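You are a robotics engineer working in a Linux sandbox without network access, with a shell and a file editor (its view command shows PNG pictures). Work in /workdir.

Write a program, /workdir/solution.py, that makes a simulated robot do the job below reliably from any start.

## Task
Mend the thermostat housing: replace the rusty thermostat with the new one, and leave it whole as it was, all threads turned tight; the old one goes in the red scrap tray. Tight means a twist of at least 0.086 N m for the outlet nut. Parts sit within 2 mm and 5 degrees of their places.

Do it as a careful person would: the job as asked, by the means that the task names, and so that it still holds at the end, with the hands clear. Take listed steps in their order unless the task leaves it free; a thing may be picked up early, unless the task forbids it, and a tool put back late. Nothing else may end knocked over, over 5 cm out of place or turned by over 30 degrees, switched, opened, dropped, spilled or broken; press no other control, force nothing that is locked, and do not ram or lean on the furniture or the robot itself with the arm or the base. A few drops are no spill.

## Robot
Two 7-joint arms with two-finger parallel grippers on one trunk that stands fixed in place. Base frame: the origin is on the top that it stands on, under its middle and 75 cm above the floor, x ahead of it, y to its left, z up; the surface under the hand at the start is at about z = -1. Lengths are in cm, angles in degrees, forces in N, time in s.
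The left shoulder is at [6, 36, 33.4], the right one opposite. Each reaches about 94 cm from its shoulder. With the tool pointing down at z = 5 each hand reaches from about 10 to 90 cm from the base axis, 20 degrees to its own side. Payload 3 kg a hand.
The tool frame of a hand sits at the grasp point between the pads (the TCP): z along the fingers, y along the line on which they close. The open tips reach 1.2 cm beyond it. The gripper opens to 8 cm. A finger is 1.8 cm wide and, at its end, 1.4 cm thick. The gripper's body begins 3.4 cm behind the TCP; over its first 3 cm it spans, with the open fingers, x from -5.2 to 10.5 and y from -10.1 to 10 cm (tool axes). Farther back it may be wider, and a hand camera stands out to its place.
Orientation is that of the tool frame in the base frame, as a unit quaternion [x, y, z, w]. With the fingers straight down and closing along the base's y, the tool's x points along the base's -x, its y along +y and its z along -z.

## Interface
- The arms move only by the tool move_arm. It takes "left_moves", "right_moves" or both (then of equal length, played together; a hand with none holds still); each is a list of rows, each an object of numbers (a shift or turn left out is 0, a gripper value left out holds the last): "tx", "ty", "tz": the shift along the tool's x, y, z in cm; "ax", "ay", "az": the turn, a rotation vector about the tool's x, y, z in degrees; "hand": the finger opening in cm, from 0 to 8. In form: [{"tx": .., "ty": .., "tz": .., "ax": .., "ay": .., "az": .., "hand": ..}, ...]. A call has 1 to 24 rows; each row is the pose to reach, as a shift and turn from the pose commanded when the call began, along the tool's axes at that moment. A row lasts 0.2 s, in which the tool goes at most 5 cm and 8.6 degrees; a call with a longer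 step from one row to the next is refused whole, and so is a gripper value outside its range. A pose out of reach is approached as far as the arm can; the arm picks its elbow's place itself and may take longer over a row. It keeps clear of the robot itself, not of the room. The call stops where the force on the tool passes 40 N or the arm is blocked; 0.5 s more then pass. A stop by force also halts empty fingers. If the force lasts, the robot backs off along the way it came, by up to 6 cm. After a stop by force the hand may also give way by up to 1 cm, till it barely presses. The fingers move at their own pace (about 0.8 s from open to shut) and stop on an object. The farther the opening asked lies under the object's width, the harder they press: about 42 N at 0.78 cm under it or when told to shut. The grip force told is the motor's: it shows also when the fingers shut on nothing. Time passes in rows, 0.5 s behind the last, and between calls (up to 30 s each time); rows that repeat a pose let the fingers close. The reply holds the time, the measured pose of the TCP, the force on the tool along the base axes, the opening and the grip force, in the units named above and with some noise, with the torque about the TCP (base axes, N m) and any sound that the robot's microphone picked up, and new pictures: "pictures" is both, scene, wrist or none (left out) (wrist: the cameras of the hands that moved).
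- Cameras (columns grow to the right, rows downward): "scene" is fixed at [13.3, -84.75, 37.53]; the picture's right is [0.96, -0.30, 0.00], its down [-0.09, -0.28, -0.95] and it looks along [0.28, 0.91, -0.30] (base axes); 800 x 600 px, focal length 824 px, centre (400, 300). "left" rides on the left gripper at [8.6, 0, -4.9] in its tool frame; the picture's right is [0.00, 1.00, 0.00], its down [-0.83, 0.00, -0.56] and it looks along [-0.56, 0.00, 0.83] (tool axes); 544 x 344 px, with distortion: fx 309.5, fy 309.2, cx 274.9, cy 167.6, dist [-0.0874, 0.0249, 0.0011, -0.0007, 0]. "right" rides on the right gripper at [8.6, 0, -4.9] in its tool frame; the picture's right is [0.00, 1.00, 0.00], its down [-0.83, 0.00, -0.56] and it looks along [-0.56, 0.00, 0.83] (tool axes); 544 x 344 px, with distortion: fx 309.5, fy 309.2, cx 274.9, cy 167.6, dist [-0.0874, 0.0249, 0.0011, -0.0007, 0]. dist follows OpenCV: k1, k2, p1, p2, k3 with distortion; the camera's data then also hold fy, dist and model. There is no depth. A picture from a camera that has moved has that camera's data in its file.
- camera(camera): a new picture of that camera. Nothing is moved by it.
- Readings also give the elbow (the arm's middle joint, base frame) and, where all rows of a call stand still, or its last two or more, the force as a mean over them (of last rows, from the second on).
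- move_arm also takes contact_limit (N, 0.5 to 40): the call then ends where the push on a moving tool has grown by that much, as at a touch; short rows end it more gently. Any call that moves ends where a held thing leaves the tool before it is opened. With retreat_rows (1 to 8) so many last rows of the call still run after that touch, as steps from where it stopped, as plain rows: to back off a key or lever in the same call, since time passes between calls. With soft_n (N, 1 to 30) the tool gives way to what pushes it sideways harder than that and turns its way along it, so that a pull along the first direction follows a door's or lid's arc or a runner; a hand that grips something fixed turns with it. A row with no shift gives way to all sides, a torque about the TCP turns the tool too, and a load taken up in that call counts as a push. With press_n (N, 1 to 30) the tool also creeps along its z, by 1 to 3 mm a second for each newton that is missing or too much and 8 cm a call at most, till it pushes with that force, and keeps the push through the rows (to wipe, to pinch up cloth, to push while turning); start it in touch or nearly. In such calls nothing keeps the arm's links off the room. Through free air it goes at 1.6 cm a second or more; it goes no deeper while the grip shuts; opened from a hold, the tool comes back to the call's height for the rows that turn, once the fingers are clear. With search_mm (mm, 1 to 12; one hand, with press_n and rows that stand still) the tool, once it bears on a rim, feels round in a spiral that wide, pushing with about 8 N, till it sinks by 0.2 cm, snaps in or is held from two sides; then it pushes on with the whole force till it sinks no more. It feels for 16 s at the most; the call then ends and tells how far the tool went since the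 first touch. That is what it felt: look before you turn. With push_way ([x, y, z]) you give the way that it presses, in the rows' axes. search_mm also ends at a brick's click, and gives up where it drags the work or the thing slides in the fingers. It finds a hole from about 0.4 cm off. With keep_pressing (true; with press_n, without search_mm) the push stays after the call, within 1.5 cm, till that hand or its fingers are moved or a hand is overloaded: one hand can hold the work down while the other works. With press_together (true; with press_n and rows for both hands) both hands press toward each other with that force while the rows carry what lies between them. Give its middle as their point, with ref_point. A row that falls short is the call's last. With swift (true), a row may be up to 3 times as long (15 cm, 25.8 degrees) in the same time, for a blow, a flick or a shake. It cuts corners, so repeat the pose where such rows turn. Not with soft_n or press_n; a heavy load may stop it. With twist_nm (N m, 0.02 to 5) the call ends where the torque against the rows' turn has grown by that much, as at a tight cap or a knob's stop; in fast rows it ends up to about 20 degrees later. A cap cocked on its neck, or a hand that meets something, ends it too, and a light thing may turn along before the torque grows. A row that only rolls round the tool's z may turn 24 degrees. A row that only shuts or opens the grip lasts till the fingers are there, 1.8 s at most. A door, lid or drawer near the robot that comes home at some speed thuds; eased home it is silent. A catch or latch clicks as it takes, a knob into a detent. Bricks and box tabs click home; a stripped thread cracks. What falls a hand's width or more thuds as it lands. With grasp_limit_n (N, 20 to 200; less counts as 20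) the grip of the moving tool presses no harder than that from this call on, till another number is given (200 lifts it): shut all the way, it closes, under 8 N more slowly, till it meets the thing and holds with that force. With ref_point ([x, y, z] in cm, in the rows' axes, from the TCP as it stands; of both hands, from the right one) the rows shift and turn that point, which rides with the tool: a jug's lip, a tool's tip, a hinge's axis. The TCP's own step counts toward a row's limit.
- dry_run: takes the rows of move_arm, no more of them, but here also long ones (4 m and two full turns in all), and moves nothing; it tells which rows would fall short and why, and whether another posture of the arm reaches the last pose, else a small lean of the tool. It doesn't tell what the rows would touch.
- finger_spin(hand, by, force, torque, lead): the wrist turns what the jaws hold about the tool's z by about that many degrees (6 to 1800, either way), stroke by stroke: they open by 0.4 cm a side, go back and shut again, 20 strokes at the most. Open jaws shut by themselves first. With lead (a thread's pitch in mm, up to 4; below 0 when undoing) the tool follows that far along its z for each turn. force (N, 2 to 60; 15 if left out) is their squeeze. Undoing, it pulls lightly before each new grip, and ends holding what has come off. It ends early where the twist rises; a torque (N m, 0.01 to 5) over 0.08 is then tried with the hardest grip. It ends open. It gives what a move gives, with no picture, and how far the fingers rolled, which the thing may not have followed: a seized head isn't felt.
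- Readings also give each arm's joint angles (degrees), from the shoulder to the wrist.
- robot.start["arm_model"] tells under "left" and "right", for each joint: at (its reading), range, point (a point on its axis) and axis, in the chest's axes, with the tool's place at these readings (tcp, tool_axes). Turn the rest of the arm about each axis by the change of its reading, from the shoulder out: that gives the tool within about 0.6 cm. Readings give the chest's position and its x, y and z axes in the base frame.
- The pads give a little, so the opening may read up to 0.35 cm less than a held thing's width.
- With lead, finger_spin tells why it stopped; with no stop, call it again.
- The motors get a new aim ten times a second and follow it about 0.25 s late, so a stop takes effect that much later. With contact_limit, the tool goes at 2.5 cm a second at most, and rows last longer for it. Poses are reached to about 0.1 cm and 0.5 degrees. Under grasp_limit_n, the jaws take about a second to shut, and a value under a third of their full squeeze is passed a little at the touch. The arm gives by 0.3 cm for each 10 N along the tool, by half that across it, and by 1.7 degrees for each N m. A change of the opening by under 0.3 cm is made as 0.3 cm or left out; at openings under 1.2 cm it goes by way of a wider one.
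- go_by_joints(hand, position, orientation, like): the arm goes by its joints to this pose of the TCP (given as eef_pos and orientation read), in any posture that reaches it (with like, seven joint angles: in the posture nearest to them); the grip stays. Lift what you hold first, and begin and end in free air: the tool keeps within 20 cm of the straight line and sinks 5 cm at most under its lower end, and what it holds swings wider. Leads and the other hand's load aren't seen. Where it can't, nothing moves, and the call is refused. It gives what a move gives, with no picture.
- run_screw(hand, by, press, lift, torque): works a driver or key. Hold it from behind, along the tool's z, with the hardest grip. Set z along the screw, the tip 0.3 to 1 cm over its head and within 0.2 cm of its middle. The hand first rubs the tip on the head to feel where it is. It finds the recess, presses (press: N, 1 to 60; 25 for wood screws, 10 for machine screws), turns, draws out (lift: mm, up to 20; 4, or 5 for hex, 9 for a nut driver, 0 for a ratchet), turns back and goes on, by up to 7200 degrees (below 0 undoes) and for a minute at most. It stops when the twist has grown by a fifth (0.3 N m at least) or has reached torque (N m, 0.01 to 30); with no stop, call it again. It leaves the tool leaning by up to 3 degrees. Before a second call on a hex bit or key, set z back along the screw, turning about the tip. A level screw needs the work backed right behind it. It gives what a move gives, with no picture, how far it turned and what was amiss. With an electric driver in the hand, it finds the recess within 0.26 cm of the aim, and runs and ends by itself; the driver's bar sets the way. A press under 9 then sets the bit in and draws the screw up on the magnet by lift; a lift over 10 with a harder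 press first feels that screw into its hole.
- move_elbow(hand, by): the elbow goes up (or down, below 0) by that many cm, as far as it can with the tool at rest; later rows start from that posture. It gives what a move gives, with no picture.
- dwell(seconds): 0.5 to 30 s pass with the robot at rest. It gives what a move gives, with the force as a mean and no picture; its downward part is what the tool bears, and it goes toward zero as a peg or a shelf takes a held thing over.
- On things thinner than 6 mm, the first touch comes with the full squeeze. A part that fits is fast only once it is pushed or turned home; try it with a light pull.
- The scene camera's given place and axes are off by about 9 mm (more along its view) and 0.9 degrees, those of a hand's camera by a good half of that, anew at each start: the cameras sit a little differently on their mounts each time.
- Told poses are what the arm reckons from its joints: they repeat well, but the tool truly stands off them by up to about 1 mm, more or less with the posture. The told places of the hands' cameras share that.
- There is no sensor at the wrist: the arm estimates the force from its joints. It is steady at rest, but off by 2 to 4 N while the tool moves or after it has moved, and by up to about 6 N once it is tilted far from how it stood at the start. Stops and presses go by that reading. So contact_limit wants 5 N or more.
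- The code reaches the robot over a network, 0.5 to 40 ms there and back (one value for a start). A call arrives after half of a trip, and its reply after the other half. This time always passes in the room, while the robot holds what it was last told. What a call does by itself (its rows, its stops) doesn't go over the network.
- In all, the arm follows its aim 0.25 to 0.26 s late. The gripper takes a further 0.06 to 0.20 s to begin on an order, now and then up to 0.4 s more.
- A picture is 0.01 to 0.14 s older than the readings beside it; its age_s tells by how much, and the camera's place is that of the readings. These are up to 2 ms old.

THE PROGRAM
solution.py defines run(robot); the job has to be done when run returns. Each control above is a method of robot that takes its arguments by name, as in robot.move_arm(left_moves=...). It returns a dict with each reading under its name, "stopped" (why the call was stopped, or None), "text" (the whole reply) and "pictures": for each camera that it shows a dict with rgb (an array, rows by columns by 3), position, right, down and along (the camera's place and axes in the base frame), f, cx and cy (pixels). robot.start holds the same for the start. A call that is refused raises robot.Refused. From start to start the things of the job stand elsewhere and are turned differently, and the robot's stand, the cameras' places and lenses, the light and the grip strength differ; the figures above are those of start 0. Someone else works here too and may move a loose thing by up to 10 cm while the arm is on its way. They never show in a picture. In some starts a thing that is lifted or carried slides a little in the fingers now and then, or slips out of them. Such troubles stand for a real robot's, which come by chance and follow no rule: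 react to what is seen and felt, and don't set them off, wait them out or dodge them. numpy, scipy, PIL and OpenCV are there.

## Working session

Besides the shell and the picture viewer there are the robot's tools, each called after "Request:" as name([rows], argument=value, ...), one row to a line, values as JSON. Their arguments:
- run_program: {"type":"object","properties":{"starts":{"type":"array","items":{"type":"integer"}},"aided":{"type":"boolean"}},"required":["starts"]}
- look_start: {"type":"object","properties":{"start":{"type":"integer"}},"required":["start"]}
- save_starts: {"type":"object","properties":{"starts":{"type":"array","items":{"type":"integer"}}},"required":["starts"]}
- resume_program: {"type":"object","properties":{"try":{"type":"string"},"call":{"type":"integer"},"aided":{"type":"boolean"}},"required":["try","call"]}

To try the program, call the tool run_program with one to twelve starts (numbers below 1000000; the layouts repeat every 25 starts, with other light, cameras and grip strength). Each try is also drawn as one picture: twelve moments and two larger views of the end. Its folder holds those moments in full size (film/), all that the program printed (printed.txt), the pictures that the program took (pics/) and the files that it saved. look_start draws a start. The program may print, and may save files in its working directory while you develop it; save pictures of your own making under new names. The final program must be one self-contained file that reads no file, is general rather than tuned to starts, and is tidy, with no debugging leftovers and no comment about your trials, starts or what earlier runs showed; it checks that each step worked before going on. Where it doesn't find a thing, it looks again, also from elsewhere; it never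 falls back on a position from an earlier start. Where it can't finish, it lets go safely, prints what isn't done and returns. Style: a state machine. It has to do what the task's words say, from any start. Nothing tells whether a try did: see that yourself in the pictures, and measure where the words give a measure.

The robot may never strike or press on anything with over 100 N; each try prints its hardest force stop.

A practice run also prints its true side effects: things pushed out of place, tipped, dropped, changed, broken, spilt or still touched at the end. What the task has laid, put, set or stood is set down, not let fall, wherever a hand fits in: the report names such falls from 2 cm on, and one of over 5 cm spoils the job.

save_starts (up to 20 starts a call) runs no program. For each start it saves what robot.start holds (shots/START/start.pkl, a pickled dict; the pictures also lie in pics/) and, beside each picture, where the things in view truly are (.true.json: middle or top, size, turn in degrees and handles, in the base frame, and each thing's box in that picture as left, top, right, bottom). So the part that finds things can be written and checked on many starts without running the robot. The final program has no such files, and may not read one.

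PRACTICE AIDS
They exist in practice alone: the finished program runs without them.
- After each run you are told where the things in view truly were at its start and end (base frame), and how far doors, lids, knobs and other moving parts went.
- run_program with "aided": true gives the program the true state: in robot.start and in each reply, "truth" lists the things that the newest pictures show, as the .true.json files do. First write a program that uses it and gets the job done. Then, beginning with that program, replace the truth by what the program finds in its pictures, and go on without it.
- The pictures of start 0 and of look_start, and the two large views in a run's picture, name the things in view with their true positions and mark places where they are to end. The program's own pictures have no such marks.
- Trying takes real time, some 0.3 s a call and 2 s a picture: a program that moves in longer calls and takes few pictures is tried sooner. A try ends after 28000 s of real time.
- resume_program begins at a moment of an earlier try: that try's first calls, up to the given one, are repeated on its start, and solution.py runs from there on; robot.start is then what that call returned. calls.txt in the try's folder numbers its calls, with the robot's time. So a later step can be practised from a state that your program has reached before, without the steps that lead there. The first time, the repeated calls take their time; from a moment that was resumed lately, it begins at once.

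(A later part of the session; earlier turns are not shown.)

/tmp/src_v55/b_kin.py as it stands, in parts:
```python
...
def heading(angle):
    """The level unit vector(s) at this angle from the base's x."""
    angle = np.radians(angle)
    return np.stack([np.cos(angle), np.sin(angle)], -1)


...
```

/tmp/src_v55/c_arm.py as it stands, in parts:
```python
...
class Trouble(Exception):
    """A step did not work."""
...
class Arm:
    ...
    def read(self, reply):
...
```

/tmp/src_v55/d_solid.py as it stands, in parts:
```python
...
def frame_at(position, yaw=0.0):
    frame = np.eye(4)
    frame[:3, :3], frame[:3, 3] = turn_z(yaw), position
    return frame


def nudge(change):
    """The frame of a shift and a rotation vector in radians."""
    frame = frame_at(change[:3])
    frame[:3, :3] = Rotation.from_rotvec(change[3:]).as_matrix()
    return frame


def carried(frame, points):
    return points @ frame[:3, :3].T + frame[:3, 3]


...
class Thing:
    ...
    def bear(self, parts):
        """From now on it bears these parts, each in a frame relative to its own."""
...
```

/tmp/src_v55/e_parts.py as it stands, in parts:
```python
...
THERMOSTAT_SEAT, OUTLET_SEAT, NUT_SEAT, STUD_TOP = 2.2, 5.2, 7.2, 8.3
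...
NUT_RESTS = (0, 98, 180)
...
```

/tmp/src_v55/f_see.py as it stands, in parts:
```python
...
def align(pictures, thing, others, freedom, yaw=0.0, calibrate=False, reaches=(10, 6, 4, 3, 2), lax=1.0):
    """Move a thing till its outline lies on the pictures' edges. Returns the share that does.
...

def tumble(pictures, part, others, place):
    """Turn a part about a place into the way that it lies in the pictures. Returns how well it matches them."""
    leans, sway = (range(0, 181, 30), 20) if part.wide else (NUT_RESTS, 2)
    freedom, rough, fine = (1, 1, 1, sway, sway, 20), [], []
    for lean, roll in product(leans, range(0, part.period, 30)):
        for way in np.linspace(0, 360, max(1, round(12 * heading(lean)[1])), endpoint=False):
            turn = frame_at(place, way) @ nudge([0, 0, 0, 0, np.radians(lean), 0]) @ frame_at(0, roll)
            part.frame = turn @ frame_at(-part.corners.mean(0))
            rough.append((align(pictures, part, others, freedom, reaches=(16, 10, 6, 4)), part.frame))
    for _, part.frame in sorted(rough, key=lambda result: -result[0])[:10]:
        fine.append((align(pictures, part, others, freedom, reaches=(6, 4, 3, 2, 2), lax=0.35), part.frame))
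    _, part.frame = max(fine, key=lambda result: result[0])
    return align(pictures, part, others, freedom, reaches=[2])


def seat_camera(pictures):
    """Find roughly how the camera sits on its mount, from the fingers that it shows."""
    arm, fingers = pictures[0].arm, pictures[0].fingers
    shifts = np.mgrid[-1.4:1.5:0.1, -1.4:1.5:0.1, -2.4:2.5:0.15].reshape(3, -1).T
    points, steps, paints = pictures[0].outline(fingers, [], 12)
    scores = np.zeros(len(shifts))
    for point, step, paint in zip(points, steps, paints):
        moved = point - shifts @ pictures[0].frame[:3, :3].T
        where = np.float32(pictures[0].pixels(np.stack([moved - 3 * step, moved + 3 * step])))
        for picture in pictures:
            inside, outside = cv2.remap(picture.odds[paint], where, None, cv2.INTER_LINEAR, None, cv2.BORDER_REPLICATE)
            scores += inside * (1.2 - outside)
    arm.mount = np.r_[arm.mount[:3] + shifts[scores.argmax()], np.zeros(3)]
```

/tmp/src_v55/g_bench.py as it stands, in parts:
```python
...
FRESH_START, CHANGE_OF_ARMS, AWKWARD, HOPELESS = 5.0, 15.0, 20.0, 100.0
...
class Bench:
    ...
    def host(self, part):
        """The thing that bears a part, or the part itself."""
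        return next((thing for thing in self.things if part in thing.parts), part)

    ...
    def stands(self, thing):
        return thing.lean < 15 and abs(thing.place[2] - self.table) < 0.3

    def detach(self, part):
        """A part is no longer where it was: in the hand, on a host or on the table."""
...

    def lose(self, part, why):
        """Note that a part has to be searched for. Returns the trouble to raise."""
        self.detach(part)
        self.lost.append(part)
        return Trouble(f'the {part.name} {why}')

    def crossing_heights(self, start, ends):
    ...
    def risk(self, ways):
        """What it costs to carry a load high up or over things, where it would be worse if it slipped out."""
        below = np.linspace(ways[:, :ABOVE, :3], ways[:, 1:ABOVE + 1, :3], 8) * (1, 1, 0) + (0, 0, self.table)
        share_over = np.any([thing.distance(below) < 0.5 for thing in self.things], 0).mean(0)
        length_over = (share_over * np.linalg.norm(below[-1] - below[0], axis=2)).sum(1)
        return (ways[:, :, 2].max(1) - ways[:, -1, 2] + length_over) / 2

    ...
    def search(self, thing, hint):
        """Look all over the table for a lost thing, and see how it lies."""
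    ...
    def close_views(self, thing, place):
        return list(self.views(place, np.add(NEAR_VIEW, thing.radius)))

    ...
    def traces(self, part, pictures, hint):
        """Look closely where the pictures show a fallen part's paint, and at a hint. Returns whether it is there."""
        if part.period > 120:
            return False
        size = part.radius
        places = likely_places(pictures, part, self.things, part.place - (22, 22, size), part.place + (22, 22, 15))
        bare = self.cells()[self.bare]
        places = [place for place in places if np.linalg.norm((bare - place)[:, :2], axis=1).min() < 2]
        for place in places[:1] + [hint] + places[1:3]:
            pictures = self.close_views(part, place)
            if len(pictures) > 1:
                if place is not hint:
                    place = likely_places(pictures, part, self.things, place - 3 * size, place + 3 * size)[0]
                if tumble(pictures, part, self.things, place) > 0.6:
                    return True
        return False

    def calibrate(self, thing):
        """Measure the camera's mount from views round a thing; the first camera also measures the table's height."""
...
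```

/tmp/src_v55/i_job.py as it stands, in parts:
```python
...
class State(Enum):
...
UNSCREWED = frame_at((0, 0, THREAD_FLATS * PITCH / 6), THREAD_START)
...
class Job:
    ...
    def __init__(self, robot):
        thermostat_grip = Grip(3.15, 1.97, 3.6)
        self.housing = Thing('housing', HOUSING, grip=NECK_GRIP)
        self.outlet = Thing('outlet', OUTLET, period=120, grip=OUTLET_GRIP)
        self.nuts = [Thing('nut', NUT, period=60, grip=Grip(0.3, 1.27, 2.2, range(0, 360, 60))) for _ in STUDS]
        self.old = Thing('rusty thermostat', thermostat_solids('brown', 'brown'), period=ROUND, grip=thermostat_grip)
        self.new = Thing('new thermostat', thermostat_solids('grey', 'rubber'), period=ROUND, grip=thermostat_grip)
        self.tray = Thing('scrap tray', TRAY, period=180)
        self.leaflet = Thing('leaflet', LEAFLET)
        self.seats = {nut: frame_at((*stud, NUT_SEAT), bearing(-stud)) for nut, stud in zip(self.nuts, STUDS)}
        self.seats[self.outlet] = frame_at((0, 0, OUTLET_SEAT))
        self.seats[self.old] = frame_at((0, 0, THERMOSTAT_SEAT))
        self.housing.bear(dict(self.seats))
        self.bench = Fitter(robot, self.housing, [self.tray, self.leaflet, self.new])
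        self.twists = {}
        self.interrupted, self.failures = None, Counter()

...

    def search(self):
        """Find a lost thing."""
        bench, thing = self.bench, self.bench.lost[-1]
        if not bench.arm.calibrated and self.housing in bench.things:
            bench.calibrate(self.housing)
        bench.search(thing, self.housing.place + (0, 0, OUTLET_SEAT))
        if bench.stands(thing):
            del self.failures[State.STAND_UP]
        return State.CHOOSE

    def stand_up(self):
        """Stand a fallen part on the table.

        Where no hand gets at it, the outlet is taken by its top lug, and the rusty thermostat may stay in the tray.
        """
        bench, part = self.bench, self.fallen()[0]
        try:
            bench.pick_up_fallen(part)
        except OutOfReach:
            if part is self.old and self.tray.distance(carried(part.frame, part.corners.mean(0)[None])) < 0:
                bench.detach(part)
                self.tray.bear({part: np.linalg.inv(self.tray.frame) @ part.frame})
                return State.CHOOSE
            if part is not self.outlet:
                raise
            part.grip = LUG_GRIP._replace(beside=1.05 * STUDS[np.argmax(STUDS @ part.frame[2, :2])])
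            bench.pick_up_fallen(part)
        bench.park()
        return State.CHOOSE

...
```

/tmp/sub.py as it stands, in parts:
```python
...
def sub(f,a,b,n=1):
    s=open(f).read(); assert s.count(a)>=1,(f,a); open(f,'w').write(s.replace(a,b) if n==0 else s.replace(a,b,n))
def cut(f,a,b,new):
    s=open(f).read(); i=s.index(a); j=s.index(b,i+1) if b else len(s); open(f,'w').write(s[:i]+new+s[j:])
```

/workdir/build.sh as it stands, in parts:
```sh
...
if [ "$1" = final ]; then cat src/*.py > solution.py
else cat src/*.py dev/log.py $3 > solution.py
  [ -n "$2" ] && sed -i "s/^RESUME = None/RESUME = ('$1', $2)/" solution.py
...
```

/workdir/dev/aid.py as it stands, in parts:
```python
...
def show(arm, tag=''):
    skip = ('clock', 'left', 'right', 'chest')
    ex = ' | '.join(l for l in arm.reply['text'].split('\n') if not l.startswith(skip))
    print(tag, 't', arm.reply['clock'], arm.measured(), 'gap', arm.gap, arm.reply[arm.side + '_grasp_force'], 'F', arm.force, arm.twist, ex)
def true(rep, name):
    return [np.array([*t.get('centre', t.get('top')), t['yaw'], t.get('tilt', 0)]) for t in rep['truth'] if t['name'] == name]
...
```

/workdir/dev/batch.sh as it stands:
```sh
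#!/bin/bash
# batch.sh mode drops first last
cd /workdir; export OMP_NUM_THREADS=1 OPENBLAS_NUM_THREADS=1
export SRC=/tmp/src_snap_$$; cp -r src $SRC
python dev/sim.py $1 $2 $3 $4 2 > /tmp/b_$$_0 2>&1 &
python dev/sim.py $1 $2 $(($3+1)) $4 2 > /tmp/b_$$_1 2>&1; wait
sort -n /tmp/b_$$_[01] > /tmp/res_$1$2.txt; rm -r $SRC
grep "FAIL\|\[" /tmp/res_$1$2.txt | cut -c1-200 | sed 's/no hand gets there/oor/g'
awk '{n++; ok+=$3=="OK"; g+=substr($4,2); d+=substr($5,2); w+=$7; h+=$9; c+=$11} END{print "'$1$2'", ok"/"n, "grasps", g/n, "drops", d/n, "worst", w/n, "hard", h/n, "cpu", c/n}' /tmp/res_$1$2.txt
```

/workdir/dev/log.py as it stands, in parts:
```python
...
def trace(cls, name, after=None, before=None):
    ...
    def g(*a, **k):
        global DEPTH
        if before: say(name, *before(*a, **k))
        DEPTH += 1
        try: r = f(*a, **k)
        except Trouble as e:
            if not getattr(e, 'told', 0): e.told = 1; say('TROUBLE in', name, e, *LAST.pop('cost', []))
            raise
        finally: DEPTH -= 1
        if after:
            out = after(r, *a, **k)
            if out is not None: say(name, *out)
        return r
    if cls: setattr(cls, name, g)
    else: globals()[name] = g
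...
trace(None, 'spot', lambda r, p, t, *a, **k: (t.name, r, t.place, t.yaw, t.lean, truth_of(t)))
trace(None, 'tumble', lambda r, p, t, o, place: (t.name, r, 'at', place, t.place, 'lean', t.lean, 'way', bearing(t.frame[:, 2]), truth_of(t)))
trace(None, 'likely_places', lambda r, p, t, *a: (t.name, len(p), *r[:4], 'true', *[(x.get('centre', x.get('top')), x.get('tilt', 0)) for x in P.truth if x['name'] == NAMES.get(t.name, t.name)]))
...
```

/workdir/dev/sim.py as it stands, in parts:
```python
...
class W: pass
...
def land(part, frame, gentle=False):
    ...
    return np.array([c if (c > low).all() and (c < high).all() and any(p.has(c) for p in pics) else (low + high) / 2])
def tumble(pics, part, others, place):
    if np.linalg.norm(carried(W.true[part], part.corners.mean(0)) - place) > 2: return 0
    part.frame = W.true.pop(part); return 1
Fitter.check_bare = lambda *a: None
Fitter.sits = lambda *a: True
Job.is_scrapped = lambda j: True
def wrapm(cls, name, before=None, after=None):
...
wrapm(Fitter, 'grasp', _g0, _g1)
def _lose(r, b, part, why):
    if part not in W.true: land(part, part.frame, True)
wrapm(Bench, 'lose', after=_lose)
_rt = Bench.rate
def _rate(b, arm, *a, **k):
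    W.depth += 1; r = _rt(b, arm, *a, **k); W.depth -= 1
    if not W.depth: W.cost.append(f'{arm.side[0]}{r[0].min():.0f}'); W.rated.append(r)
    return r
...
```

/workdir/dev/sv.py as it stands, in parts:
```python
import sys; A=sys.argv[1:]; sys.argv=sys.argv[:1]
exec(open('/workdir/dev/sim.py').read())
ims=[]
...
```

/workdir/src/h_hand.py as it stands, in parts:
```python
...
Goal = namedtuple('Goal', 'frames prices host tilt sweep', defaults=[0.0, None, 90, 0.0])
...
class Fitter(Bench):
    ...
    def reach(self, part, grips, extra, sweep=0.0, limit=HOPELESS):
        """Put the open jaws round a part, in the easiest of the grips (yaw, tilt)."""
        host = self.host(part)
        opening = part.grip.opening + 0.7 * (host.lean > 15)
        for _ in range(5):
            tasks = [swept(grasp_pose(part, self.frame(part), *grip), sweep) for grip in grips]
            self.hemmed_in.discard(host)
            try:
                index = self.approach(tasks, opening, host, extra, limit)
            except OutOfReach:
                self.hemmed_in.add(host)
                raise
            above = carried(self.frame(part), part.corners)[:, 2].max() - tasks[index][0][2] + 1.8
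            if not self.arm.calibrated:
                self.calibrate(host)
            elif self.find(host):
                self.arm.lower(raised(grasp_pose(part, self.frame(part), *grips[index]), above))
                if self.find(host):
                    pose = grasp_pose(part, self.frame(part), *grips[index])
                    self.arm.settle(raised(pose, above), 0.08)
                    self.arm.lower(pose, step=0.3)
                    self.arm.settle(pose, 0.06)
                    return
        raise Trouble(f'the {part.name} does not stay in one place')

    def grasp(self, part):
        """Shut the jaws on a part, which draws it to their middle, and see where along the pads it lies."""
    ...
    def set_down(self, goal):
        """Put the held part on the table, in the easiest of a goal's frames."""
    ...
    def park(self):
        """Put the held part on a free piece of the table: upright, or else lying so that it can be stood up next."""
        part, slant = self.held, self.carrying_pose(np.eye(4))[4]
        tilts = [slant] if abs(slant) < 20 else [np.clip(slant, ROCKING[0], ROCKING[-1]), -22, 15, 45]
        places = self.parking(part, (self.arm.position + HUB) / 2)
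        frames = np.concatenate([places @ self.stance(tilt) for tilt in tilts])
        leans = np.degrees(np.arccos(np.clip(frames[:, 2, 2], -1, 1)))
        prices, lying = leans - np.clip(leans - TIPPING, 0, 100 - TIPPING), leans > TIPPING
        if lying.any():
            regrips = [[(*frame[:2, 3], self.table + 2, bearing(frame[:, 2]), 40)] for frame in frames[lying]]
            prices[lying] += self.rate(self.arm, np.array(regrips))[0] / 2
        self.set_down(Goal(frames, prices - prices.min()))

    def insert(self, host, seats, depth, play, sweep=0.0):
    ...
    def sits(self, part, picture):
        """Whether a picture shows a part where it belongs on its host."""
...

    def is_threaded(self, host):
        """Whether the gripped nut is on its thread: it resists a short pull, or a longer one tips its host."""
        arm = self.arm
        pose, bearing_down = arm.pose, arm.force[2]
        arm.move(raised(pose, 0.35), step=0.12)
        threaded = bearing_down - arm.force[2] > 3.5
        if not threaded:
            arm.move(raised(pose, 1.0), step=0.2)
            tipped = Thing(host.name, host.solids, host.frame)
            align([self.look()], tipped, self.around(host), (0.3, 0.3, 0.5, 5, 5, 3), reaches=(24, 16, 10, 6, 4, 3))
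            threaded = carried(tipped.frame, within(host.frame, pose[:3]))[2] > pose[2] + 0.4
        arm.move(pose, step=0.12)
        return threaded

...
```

```bash
cd /workdir && cat > /tmp/e2.py <<'EOF'
exec(open('/tmp/sub.py').read())
sub('src/h_hand.py', """        self.set_down(Goal(frames, prices - prices.min()))
""", """        self.set_down(Goal(frames, 3 * AWKWARD * np.tanh((prices - prices.min()) / (3 * AWKWARD))))
""")
sub('src/h_hand.py', """        raise Trouble(f'the {part.name} does not stay in one place')

    def grasp""", """        raise self.lose(host, 'does not stay in one place')

    def grasp""")
sub('src/h_hand.py', """    def is_threaded(self, host):""", """    def finds_seated(self, part, host, seat):
        \"\"\"Whether a part that was lost over its seat on a host has dropped into it, as two close views must show.\"\"\"
        last, place = part.frame, carried(host.frame, seat[:3, 3])
        if np.linalg.norm((place - part.place)[:2]) > 4:
            return False
        host.bear({**host.parts, part: seat})
        try:
            seated = sum(self.sits(part, picture) for picture in self.close_views(part, place)) >= 2
        finally:
            self.detach(part)
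            part.frame = last
        if seated:
            self.lost.remove(part)
            host.bear({**host.parts, part: seat})
        return seated

    def is_threaded(self, host):""")
sub('src/i_job.py', """        self.housing.bear(dict(self.seats))
""", """        self.housing.bear(dict(self.seats))
        self.seats[self.new] = self.seats[self.old]
""")
cut('src/i_job.py', """    def search(self):""", """    def stand_up(self):""", '''    def search(self):
        """Find a lost thing: in its seat, or else wherever it lies."""
        bench, housing, thing = self.bench, self.housing, self.bench.lost[-1]
        if housing in bench.things:
            if not bench.arm.calibrated:
                bench.calibrate(housing)
            if thing in self.seats and bench.finds_seated(thing, housing, self.seats[thing] @ self.undone(thing)):
                return State.CHOOSE
        bench.search(thing, housing.place + (0, 0, OUTLET_SEAT))
        if bench.stands(thing):
            del self.failures[State.STAND_UP]
        return State.CHOOSE

''')
sub('src/i_job.py', """            if thing in self.seats and bench.finds_seated(thing, housing, self.seats[thing] @ self.undone(thing)):
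                return State.CHOOSE
""", """            seat = self.seats[thing] @ UNSCREWED if thing in self.nuts else self.seats.get(thing)
            if seat is not None and bench.finds_seated(thing, housing, seat):
                return State.CHOOSE
""")
sub('src/i_job.py', """        finally:
            bench.hemmed_in.clear()
        return State.CHOOSE
""", """        finally:
            bench.hemmed_in.clear()
        if sought in bench.things and not bench.stands(sought):
            bench.miss(sought)
        return State.CHOOSE
""")
sub('src/g_bench.py', '''    def lose(self, part, why):
        """Note that a part has to be searched for. Returns the trouble to raise."""
        self.detach(part)
        self.lost.append(part)
        return Trouble(f'the {part.name} {why}')
''', '''    def miss(self, part):
        """Note that a part has to be searched for."""
        self.detach(part)
        self.lost.append(part)

    def lose(self, part, why):
        """Miss a part. Returns the trouble to raise."""
        self.miss(part)
        return Trouble(f'the {part.name} {why}')
''')
sub('src/g_bench.py', "return (ways[:, :, 2].max(1) - ways[:, -1, 2] + length_over) / 2", "return (ways[:, :, 2].max(1) - ways[:, -1, 2]) / 2 + length_over")
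sub('src/g_bench.py', "if tumble(pictures, part, self.things, place) > 0.6:", "if tumble(pictures, part, self.things, place, self.table) > 0.58:")
cut('src/f_see.py', "def tumble(", "def seat_camera", '''def tumble(pictures, part, others, place, table):
    """Turn a part about a place into the way that it lies in the pictures. Returns how well it matches them."""
    place = (*place[:2], max(place[2], table + 0.4 * part.radius))
    leans, sway = (range(0, 181, 30), 20) if part.wide or place[2] > table + 1.5 else (NUT_RESTS, 2)

    def match(reaches, lax=1.0):
        share = align(pictures, part, others, (1, 1, 1, sway, sway, 20), reaches=reaches, lax=lax)
        return share * (carried(part.frame, part.corners)[:, 2].min() > table - 0.5)

    rough, fine = [], []
    for lean, roll in product(leans, range(0, part.period, 30)):
        for way in np.linspace(0, 360, max(1, round(12 * heading(lean)[1])), endpoint=False):
            turn = frame_at(place, way) @ nudge([0, 0, 0, 0, np.radians(lean), 0]) @ frame_at(0, roll)
            part.frame = turn @ frame_at(-part.corners.mean(0))
            rough.append((match((16, 10, 6, 4)), part.frame))
    for _, part.frame in sorted(rough, key=lambda result: -result[0])[:10]:
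        fine.append((match((6, 4, 3, 2, 2), lax=0.35), part.frame))
    _, part.frame = max(fine, key=lambda result: result[0])
    return match([2])


''')
sub('dev/sim.py', "def tumble(pics, part, others, place):", "def tumble(pics, part, others, place, table):")
sub('dev/sim.py', "Fitter.sits = lambda *a: True", "Fitter.sits = lambda *a: True\nFitter.finds_seated = lambda *a: False")
sub('dev/sim.py', """def _lose(r, b, part, why):
    if part not in W.true: land(part, part.frame, True)
wrapm(Bench, 'lose', after=_lose)""", """def _lose(r, b, part, why):
    if W.missed is part: land(part, part.frame, True)
def _miss(r, b, part):
    W.missed = None
    if part not in W.true: W.true[part], W.missed = part.frame, part
wrapm(Bench, 'miss', after=_miss)
wrapm(Bench, 'lose', after=_lose)""")
sub('dev/log.py', "lambda r, p, t, o, place: (t.name", "lambda r, p, t, o, place, table: (t.name")
EOF
python /tmp/e2.py && awk 'length>120' src/*.py; ./build.sh final; dev/dr.sh 055_start704 055_start705 055_start715 055_start718 055_start713 055_start702 | cut -c1-150
```

```text
1926 solution.py
== 055_start704
 231 509 DROP nut [ 29.25 -20.31 13.39 -230.96 -0.01] from housing 6.2
 272 551 tumble nut 0.96 at [ 25.21 -29.74 -0.03] [ 25.23 -29.83 -0.19] lean 0.09 way 152.09 err [ 0.03 -0.03 0.06] -24.1 tilt 0
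 291 572 DROP outlet [ 46. -33. 12.93 -59.84 0.11] from housing 27.0
 292 572 !! move_arm heard: thud
 308 584 TROUBLE in approach no hand gets there l101 l103 r2
 357 637 TROUBLE in approach no hand gets there l1 r4 l6 l3 r3
 410 702 DROP new thermostat [ 25.97 -15.01 6.95 -61.96 0.3 ] from housing 0.0
 449 745 tumble new thermostat 0.12 at [ -2.18 -16.96 6.72] [ -4.24 -17.46 8.16] lean 106.51 way 12.68 err [-28.3 -1.92 3.57] -0.1 tilt 0
 468 768 tumble new thermostat 0.91 at [ 25.99 -15.03 4.97] [ 26.02 -15.05 2.08] lean 0.53 way -111.91 err [0.01 0.03 0.16] -0.4 tilt 0
 468 768 stand_up 
 540 846 !! move_arm stopped in row 15 (left hand): the held thing left the tool
 540 846 TROUBLE in approach the left arm stopped: stopped in row 15 (left hand): the held thing left the tool
 574 877 tumble outlet 0.29 at [ 33.93 -20.18 0.18] [ 32.99 -20.07 2.14] lean 172.01 way 134.42 err [-0.59 1.37 -5.27] -1.7 tilt 27
 589 902 tumble outlet 0.23 at [ 25.99 -14.97 4.97] [ 26.21 -15.35 3.29] lean 20.74 way -36.49 err [-5.26 2.93 1.1 ] 58.8 tilt 27
 602 931 TROUBLE in approach no hand gets there l100 l102 r3
 602 931 tumble outlet 0.53 at [ 13.49 -28.94 -0.55] [ 13.81 -30.83 -2.85] lean 52.44 way -179.54 err [-21.13 -12.04 -5.32] 46.3 tilt 27
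 619 956 tumble outlet 0.37 at [ 13.49 -28.94 -1.28] [ 15.18 -29.56 0.97] lean 108.62 way -172.26 err [-20.03 -10.02 -5.77] -5.5 tilt 27
 654 1000 tumble outlet 0.28 at [ 34.04 -20.02 0.18] [ 32.76 -19.85 1.47] lean 164.19 way 73.24 err [-0.57 -0.01 -6.33] -4.2 tilt 27
 669 1025 tumble outlet 0.28 at [ 25.99 -14.97 4.97] [ 26.84 -15.28 3.99] lean 118.37 way -137.05 err [-7.31 3.15 -3.12] 26.9 tilt 27
 684 1052 tumble outlet 0.42 at [ 13.6 -28.77 -0.55] [ 14.86 -28.7 2.2 ] lean 108.49 way -172.85 err [-20.35 -9.15 -4.53] -8.0 tilt 27
 684 1052 TROUBLE in approach no hand gets there l154 l150 r228
 689 1061 TROUBLE in approach no hand gets there l101 l102 r7
 725 1101 tumble outlet 0.3 at [ 34.04 -20.05 0.18] [ 32.85 -19.9 1.67] lean 163.69 way 87.29 err [-0.69 0.01 -6.1 ] -4.9 tilt 27
 740 1126 tumble outlet 0.22 at [ 25.99 -14.97 4.97] [ 26.13 -15.22 3.1 ] lean 20.83 way -39.93 err [-5.4 3.01 0.9 ] 57.9 tilt 27
 740 1126 TROUBLE in approach no hand gets there l228 l227 r2
 750 1150 tumble outlet 0.83 at [12.14 28.12 -0.55] [12.68 29.7 -2.15] lean 36.33 way 178.66 err [-21.07 49.05 -3.71] -35.1 tilt 27
 750 1150 stand_up 
 750 1150 TROUBLE in approach no hand gets there l127 l128 r103
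 750 1150 TROUBLE in approach no hand gets there l122 l124 r103
 760 1168 !! move_arm stopped in row 16 (left hand): the force on the tool changed by as much as was asked
 760 1168 TROUBLE in make_way the left arm stopped: stopped in row 16 (left hand): the force on the tool changed by as much as was asked
 762 1170 stand_up 
 762 1170 TROUBLE in approach no hand gets there l128 l128 r103
 762 1170 TROUBLE in approach no hand gets there l123 l124 r103
 793 1206 stand_up 
 793 1206 TROUBLE in approach no hand gets there l118 l128 r103
 793 1206 TROUBLE in approach no hand gets there l105 l124 r103
 819 1239 stand_up 
 819 1239 TROUBLE in approach no hand gets there l127 l128 r103
 819 1239 TROUBLE in approach no hand gets there l124 l124 r103
 852 1280 stand_up 
 852 1280 TROUBLE in approach no hand gets there l127 l128 r103
 852 1280 TROUBLE in approach no hand gets there l125 l124 r103
 878 1308 stand_up 
 878 1308 TROUBLE in approach no hand gets there l127 l128 r103
 878 1308 TROUBLE in approach no hand gets there l125 l124 r103
 904 1336 stand_up 
 904 1336 TROUBLE in approach no hand gets there l127 l128 r103
 904 1336 TROUBLE in approach no hand gets there l125 l124 r103
 931 1365 stand_up 
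 931 1365 TROUBLE in approach no hand gets there l127 l128 r103
 931 1365 TROUBLE in approach no hand gets there l125 l124 r103
 957 1393 stand_up 
 957 1393 TROUBLE in approach no hand gets there l127 l128 r103
 957 1393 TROUBLE in approach no hand gets there l125 l124 r103
== 055_start705
 148 349 DROP nut [ 23.22 16.36 13.48 216.65 0.03] from housing 6.3
 149 350 !! move_arm heard: thud
 190 401 tumble nut 0.83 at [39.44 14.61 0.32] [39.38 14.59 0.96] lean 179.47 way -14.61 err [-0.02 -0.11 -0.09] 27.5 tilt 180
 190 401 stand_up 
 218 443 TROUBLE in stand_up the nut was put down askew
 252 484 tumble nut 0.96 at [23.07 -7.93 0.59] [23.51 -8.36 0.69] lean 99.45 way 120.5 err [-0.07 0. -0. ] 5.5 tilt 100
 252 484 stand_up 
 277 521 TROUBLE in stand_up the nut was put down askew
 313 565 tumble nut 0.99 at [21.62 -4.93 -0.51] [21.64 -4.79 -0.17] lean 0.51 way 89.92 err [-0.06 -0.08 -0.12] 29.7 tilt 0
 366 705 DROP nut [ 20.66 8.83 13.57 159.72 -0.09] from housing 3.3
 403 742 tumble nut 0.8 at [20.44 8.35 6.4 ] [20.07 8.35 6.6 ] lean 98.1 way 60.44 err [-0.06 0.23 -0.17] -1.8 tilt 46
 403 742 stand_up 
 403 742 TROUBLE in approach no hand gets there r122 r123 l121
 430 775 TROUBLE in approach no hand gets there l2 r2 l2 r102 r5 r5 l227
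 432 779 stand_up 
 497 871 TROUBLE in stand_up the nut does not stay in one place
 499 873 stand_up 
 584 1004 TROUBLE in stand_up the nut does not stay in one place
 586 1006 stand_up 
 671 1137 TROUBLE in stand_up the nut does not stay in one place
 673 1139 stand_up 
 758 1269 TROUBLE in stand_up the nut does not stay in one place
 760 1271 stand_up 
 845 1401 TROUBLE in stand_up the nut does not stay in one place
 847 1403 stand_up 
 932 1533 TROUBLE in stand_up the nut does not stay in one place
 934 1535 stand_up 
1019 1665 TROUBLE in stand_up the nut does not stay in one place
1021 1667 stand_up 
1106 1797 TROUBLE in stand_up the nut does not stay in one place
== 055_start715
 234 527 DROP nut [ 21.54 -14.24 10.37 -112.83 0. ] from housing 5.0
 271 563 tumble nut 0.99 at [ 21.57 -14.22 7.55] [ 21.51 -14.16 7.82] lean 0.97 way -79.12 err [ 0.01 0.03 -0.03] -29.8 tilt 0
 271 563 stand_up 
 289 585 TROUBLE in stand_up something stands where the nut was to go
 295 590 TROUBLE in recover something stands where the nut was to go
 300 594 !! move_arm stops so far: 1, the hardest at 47 N | stopped in row 4 (left hand): the force on the tool passed its limit at 47 N (the readings
 300 594 TROUBLE in approach the left arm stopped: stopped in row 4 (left hand): the force on the tool passed its limit at 47 N (the readings are from
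 305 597 !! move_arm stops so far: 2, the hardest at 56 N | stopped in row 4 (left hand): the force on the tool passed its limit at 56 N (the readings
 305 597 TROUBLE in approach the left arm stopped: stopped in row 4 (left hand): the force on the tool passed its limit at 56 N (the readings are from
 310 601 !! move_arm stops so far: 3, the hardest at 111 N | stopped in row 7 (left hand): the force on the tool passed its limit at 111 N (the readin
 310 601 TROUBLE in approach the left arm stopped: stopped in row 7 (left hand): the force on the tool passed its limit at 111 N (the readings are fro
 315 604 !! move_arm stops so far: 4, the hardest at 111 N | stopped in row 2 (left hand): the force on the tool passed its limit at 40 N (the reading
 315 604 TROUBLE in approach the left arm stopped: stopped in row 2 (left hand): the force on the tool passed its limit at 40 N (the readings are from
 320 608 !! move_arm stops so far: 5, the hardest at 111 N | stopped in row 9 (left hand): the force on the tool passed its limit at 47 N (the reading
 320 608 TROUBLE in approach the left arm stopped: stopped in row 9 (left hand): the force on the tool passed its limit at 47 N (the readings are from
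 360 675 TROUBLE in remove_outlet the housing is not to be seen
 430 792 TROUBLE in approach no hand gets there l28 l23 r18 l2 l24 r18
 475 893 TROUBLE in approach no hand gets there l228 l228 r104
 488 918 TROUBLE in search the housing is nowhere to be seen
 561 1049 TROUBLE in approach no hand gets there l28 l23 r18 l2 l24 r18
 606 1149 TROUBLE in approach no hand gets there l228 l228 r104
 619 1174 TROUBLE in search the housing is nowhere to be seen
 692 1305 TROUBLE in approach no hand gets there l28 l23 r18 l2 l24 r18
 737 1406 TROUBLE in approach no hand gets there l228 l228 r104
 750 1430 TROUBLE in search the housing is nowhere to be seen
 823 1560 TROUBLE in approach no hand gets there l28 l23 r18 l2 l24 r18
 868 1661 TROUBLE in approach no hand gets there l228 l228 r104
 881 1686 TROUBLE in search the housing is nowhere to be seen
 954 1816 TROUBLE in approach no hand gets there l28 l23 r18 l2 l24 r18
 999 1916 TROUBLE in approach no hand gets there l228 l228 r104
1012 1941 TROUBLE in search the housing is nowhere to be seen
1085 2072 TROUBLE in approach no hand gets there l28 l23 r18 l2 l24 r18
1130 2172 TROUBLE in approach no hand gets there l228 l228 r104
1143 2197 TROUBLE in search the housing is nowhere to be seen
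1216 2327 TROUBLE in approach no hand gets there l28 l23 r18 l2 l24 r18
1261 2427 TROUBLE in approach no hand gets there l228 l228 r104
1274 2452 TROUBLE in search the housing is nowhere to be seen
1347 2582 TROUBLE in approach no hand gets there l28 l23 r18 l2 l24 r18
1392 2682 TROUBLE in approach no hand gets there l228 l228 r104
1405 2707 TROUBLE in search the housing is nowhere to be seen
1478 2837 TROUBLE in approach no hand gets there l28 l23 r18 l2 l24 r18
1523 2937 TROUBLE in approach no hand gets there l228 l228 r104
1536 2962 TROUBLE in search the housing is nowhere to be seen
== 055_start718
 112 213 DROP nut [ 34.92 -26. 11.3 -180. -0.12] from housing 17.4
 113 214 !! move_arm heard: thud
 149 250 tumble nut 0.96 at [ 35.94 -26.52 -1.06] [ 35.92 -26.41 -1.07] lean 0.77 way -98.62 err [ 0.02 -0.02 -0.12] -5.5 tilt 0
 218 416 DROP nut [ 23.89 -1.33 12.71 -35.03 0.05] from housing 11.7
 219 417 !! move_arm heard: thud
 255 451 tumble nut 0.93 at [24.98 1.58 -0.23] [24.7 1.41 0.16] lean 179.43 way -165.28 err [-0. 0.01 0.01] -7.5 tilt 180
 255 451 stand_up 
 269 471 TROUBLE in approach no hand gets there l40 l8 l22
 288 518 !! move_arm stopped in row 4 (left hand): the force on the tool changed by as much as was asked
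== 055_start713
 259 554 DROP nut [ 27.99 -2.02 10.47 240. 0.22] from housing 17.4
 260 555 !! move_arm heard: thud
 297 594 tumble nut 0.87 at [27.77 -1.67 -0.03] [28.1 -1.2 0.13] lean 99.42 way -127.77 err [-0.03 -0.03 0.04] 6.0 tilt 100
 297 594 stand_up 
 321 632 TROUBLE in stand_up the nut was put down askew
 356 669 tumble nut 0.85 at [28.24 -7.93 -0.03] [28.86 -8.07 0.09] lean 99.28 way -178.89 err [ 0.01 0.02 -0. ] 3.7 tilt 100
 356 669 stand_up 
 383 705 TROUBLE in stand_up the nut was put down askew
 416 743 tumble nut 0.95 at [25.96 -3.93 -0.03] [26.49 -3.86 0.08] lean 96.26 way 175.27 err [ 0.04 -0.01 0.02] 12.5 tilt 96
 416 743 stand_up 
 439 774 TROUBLE in stand_up the nut was put down askew
 475 816 tumble nut 0.99 at [27.34 -6.21 -0.86] [27.28 -6. -0.82] lean 1.27 way 117.88 err [-0.03 0.01 -0.07] 22.3 tilt 0
 496 839 DROP outlet [ 15.97 2.99 4.56 200.19 -0.04] from housing 14.3
 501 848 !! move_arm stops so far: 1, the hardest at 40 N | stopped in row 2 (right hand): the force on the tool passed its limit at 40 N (the reading
 501 848 TROUBLE in remove_outlet the outlet does not come down
 548 915 TROUBLE in approach no hand gets there l128 l126 r2
 574 942 DROP rusty thermostat [ 23.89 14.99 9.96 -243.79 -15. ] from housing 0.0
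 581 948 TROUBLE in approach no hand gets there l129 l227 r16
 592 961 TROUBLE in approach no hand gets there l128 l227 r2
 602 969 tumble rusty thermostat 1.0 at [23.15 15.34 2.71] [19.16 14.91 1.75] lean 83.79 way 1.73 err [-2.57 -0.03 -1.53] -0.3 tilt 0
 602 969 stand_up 
 602 969 TROUBLE in approach no hand gets there l105 l123 r104
 639 1023 stand_up 
 639 1023 TROUBLE in approach no hand gets there r103 r104 l123
 665 1050 stand_up 
 665 1050 TROUBLE in approach no hand gets there r103 r104 l123
 693 1079 stand_up 
 693 1079 TROUBLE in approach no hand gets there r103 r104 l123
 719 1106 stand_up 
 719 1106 TROUBLE in approach no hand gets there r103 r104 l123
 746 1134 stand_up 
 746 1134 TROUBLE in approach no hand gets there r103 r104 l123
 772 1162 stand_up 
 772 1162 TROUBLE in approach no hand gets there r103 r104 l123
 798 1191 stand_up 
 798 1191 TROUBLE in approach no hand gets there r103 r104 l123
 825 1219 stand_up 
 825 1219 TROUBLE in approach no hand gets there r105 r104 l123
== 055_start702
 145 341 DROP nut [ 36.49 6.15 13.11 -60.9 -0.08] from housing 24.0
 146 342 !! move_arm heard: thud
 183 378 tumble nut 0.93 at [38.45 10.43 0.18] [38.58 11.02 0.29] lean 100.6 way -99.88 err [ 0.09 -0.01 -0.01] 4.5 tilt 100
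 183 378 stand_up 
 208 411 TROUBLE in stand_up the nut was put down askew
 240 444 tumble nut 0.93 at [39.51 9.24 0.18] [39.68 9.64 0.28] lean 98.33 way -113.82 err [ 0.06 -0.05 0. ] 4.6 tilt 100
 240 444 stand_up 
 265 474 TROUBLE in stand_up the nut was put down askew
 302 518 tumble nut 0.99 at [45.07 10.34 -0.65] [45.06 10.17 -0.56] lean 1.01 way 176.36 err [ 0.05 -0.02 -0.01] -28.5 tilt 0
 402 716 DROP rusty thermostat [ 20.04 -11.34 9.03 25.78 15. ] from housing 0.0
 439 752 tumble rusty thermostat 0.89 at [ 20.01 -11.35 3.91] [ 19.86 -11.46 7.15] lean 174.73 way 29.69 err [ 0.03 -0.06 1.38] -0.4 tilt 0
 439 752 stand_up 
 449 763 TROUBLE in grasp the rusty thermostat is not in the jaws as it should be
 481 797 tumble rusty thermostat 0.96 at [ 20.41 -11.89 3.91] [ 21.14 -11.71 6.5 ] lean 167.02 way -178.91 err [ 0.17 -0.02 0.78] -0.1 tilt 0
 481 797 stand_up 
 508 834 TROUBLE in stand_up the rusty thermostat was put down askew
 541 870 tumble rusty thermostat 0.89 at [33.51 6.48 0.95] [31.69 7.02 0.8 ] lean 67.05 way -0.99 err [ 0.1 -0.01 0.01] -0.4 tilt 65
 541 870 stand_up 
 594 926 TROUBLE in approach no hand gets there l1 r6 l6 l3 r4 l4 l3 r4
 690 1036 DROP outlet [ 28.22 -0.62 13.48 -70.2 0.25] from housing 13.4
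1271 1774 !! move_arm stops so far: 1, the hardest at 40 N | stopped in row 1 (left hand): the force on the tool passed its limit at 40 N (the reading
1271 1774 TROUBLE in wrench_nut the left arm stopped: stopped in row 1 (left hand): the force on the tool passed its limit at 40 N (the readings are f
```

```bash
cd /workdir && cp -r src /tmp/src_v56 && timeout 570 dev/batch.sh same 1 0 48
```

```text
(no output)
```

```bash
cd /workdir && ls -lt /tmp/b_* | head -3; cat $(ls -t /tmp/b_* | head -2) | sort -n | cut -c1-170; pgrep -af sim.py
```

```text
-rw-r--r-- 1 agent agent 1106 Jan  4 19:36 /tmp/b_15609_0
-rw-r--r-- 1 agent agent  985 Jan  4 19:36 /tmp/b_15609_1
-rw-r--r-- 1 agent agent 2305 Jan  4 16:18 /tmp/b_13222_1
0 L0 OK g13 d1 worst 22 hard 0 cpu 20 
1 L1 OK g11 d1 worst 23 hard 0 cpu 12 
2 L2 OK g12 d1 worst 25 hard 0 cpu 18 
3 L3 OK g12 d1 worst 33 hard 1 cpu 12 
4 L4 OK g15 d1 worst 29 hard 0 cpu 27 
5 L5 OK g14 d1 worst 27 hard 0 cpu 23 
6 L6 FAIL g11 d1 worst 21 hard 0 cpu 36 [9x STAND_UP: no hand gets there] 
7 L8 OK g14 d1 worst 27 hard 0 cpu 21 
8 L9 OK g13 d1 worst 34 hard 1 cpu 28 
9 L10 OK g16 d1 worst 32 hard 1 cpu 31 
10 L11 OK g13 d1 worst 25 hard 0 cpu 15 
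11 L12 OK g16 d1 worst 27 hard 0 cpu 38 
12 L13 OK g12 d1 worst 27 hard 0 cpu 12 
13 L14 OK g13 d1 worst 34 hard 1 cpu 15 
14 L15 OK g14 d1 worst 27 hard 0 cpu 24 
15 L16 OK g15 d1 worst 27 hard 0 cpu 29 
16 L17 OK g13 d1 worst 26 hard 0 cpu 21 
17 L18 OK g14 d1 worst 25 hard 0 cpu 30 [1x FIT_NUT: no hand gets there] 
18 L19 OK g13 d1 worst 41 hard 1 cpu 13 
19 L20 OK g13 d1 worst 35 hard 2 cpu 21 
20 L21 OK g17 d1 worst 33 hard 1 cpu 46 [1x STAND_UP: no hand gets there] 
21 L22 FAIL g13 d1 worst 32 hard 1 cpu 36 [9x STAND_UP: no hand gets there] 
22 L23 OK g14 d1 worst 28 hard 0 cpu 27 
23 L24 FAIL g17 d1 worst 28 hard 0 cpu 93 [9x FIT_NUT: no hand gets there] 
24 L0 OK g10 d1 worst 25 hard 0 cpu 10 
25 L1 OK g11 d1 worst 31 hard 1 cpu 12 
26 L2 OK g16 d1 worst 29 hard 0 cpu 40 [1x STAND_UP: no hand gets there] 
27 L3 OK g14 d1 worst 54 hard 2 cpu 21 
28 L4 OK g13 d1 worst 24 hard 0 cpu 19 
29 L5 OK g11 d1 worst 31 hard 1 cpu 16 
30 L6 OK g13 d1 worst 25 hard 0 cpu 13 
31 L8 OK g13 d1 worst 27 hard 0 cpu 20 
32 L9 OK g12 d1 worst 30 hard 1 cpu 27 
33 L10 OK g13 d1 worst 32 hard 1 cpu 21 
34 L11 OK g12 d1 worst 39 hard 1 cpu 12 
35 L12 OK g14 d1 worst 31 hard 1 cpu 31 [1x FIT_NUT: no hand gets there] 
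36 L13 OK g14 d1 worst 23 hard 0 cpu 28 [1x FIT_NUT: no hand gets there] 
37 L14 OK g12 d1 worst 25 hard 0 cpu 13 
38 L15 OK g13 d1 worst 26 hard 0 cpu 20 
39 L16 OK g14 d1 worst 25 hard 0 cpu 26 
40 L17 OK g14 d1 worst 24 hard 0 cpu 23 
41 L18 OK g13 d1 worst 28 hard 0 cpu 14 
42 L19 OK g12 d1 worst 30 hard 0 cpu 11 
44 L21 OK g14 d1 worst 42 hard 2 cpu 34 
46 L23 OK g14 d1 worst 32 hard 1 cpu 20 
```

```bash
cd /workdir && for s in 6 21 23; do echo == $s; grep -n -A22 LANDS /tmp/sim/same1_$s.txt | head -60 | cut -c1-160; done
```

```text
== 6
18:LANDS nut [13.02  2.32 -0.  ] 98 gaps [('scr', 3.0), ('hou', 4.4)]
19-UNDO_NUT: the left arm stopped: left the tool
20-RECOVER
21-RECOVER: the nut has slipped out of the fingers
22-RECOVER
23-SEARCH
24-  go left [  6.   4.  21. -20.   0.] c=14 top=24 l14 l13 r10
25-  take_up left
26-  go left [  27.    6.   21. -160.    0.] c=1 top=38 l14 l1 r2 l13 l1
27-  go left [  25.   -6.   21. -210.    0.] c=1 top=21 l0
28-  go left [ 14.   2.   7. -35.   0.] c=13 top=24 l12 l11 r10
29-  go left [  13.    3.   11. -130.    0.] c=11 top=24 l4 l1 r2
30-  go left [  17.    0.   11. -210.    0.] c=8 top=13 l7 l2 r1
31-STAND_UP
32-  oor reach l119 l115 r125
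33-STAND_UP: no hand gets there
34-RECOVER
35-MAKE_WAY
36-  go left [  25.    2.    9. -195.    0.] c=1 top=17 l2 r2 l1 r1 l0
37-  grasp housing
38-  go left [  25.    2.    9. -195.   -0.] c=3 top=14 l3
39-SEARCH
40-  go left [  6.   5.  21. -20.   0.] c=21 top=24 l17 l14 r11
== 21
23:LANDS nut [ 15.72 -12.62   0.3 ] 180 gaps [('hou', 0.4)]
24-UNDO_NUT: the left arm stopped: left the tool
25-RECOVER
26-RECOVER: the nut has slipped out of the fingers
27-RECOVER
28-SEARCH
29-  go left [ 16.  -5.  21. -80.   0.] c=1 top=21 l1
30-  go left [  22.   -6.   21. -130.    0.] c=1 top=21 l1
31-  go left [  24.  -14.   21. -195.    0.] c=1 top=21 l1
32-  go left [ 15. -12.  11. -35.   0.] c=4 top=24 l3 l2 r4
33-  go left [  16.  -12.   11. -130.    0.] c=3 top=13 l1 l1 r2
34-  go left [  17.  -13.   11. -210.    0.] c=3 top=13 l1 l2 r2
35-STAND_UP
36-  oor reach l102 l108 r124
37-STAND_UP: no hand gets there
38-RECOVER
39-REMOVE_OUTLET
40-  go left [  24.  -12.    9. -205.   30.] c=1 top=17 l4 r3 l0 l1 r2
41-  grasp outlet
42-  go left [  33.  -37.    4. -260.   30.] c=15 top=14 l15 l21
43-MAKE_WAY
44-  go left [  24.  -12.    5. -305.    0.] c=5 top=10 l2 r4 l2 r126 l3 l1 r126
45-  grasp housing
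== 23
10:LANDS nut [33.75 -9.87 -0.26] 0 gaps [('hou', 1.4), ('lea', 0.3)]
11-UNDO_NUT: the left arm stopped: left the tool
12-RECOVER
13-RECOVER: the nut has slipped out of the fingers
14-RECOVER
15-SEARCH
16-  go left [ 29.  -4.  22. -50.   0.] c=1 top=22 l1
17-  go left [  36.   -2.   22. -100.    0.] c=1 top=22 l1
18-  go left [  46.  -16.   32. -210.    0.] c=2 top=32 l2 l2 r1
19-  go left [ 31.  -6.  11. -50.   0.] c=4 top=32 l2 l0 r1
20-  go left [  37.   -3.   23. -115.    0.] c=1 top=23 l1 l1 r2
21-  go left [  38.  -17.   23. -240.    0.] c=7 top=24 l7 l8 r6
22-UNDO_NUT
23-  take_up left
24-  go left [ 21.   0.   8. -47.   0.] c=5 top=38 l2 r2 l9 l5 r5 l8 l5
25-  grasp nut
26-  go left [  24.  -19.    1. -240.   -0.] c=28 top=13 l28 l33
27-UNDO_NUT
28-  go left [  23.   -8.    8. -107.    0.] c=3 top=13 l2 r2 l3 l2 r13
29-  grasp nut
30-  go left [  28.  -24.    1. -180.    0.] c=11 top=13 l11 l28
31-REMOVE_OUTLET
32-  go left [  24.   -3.   10. -187.    0.] c=1 top=13 l2 r2 l1
```

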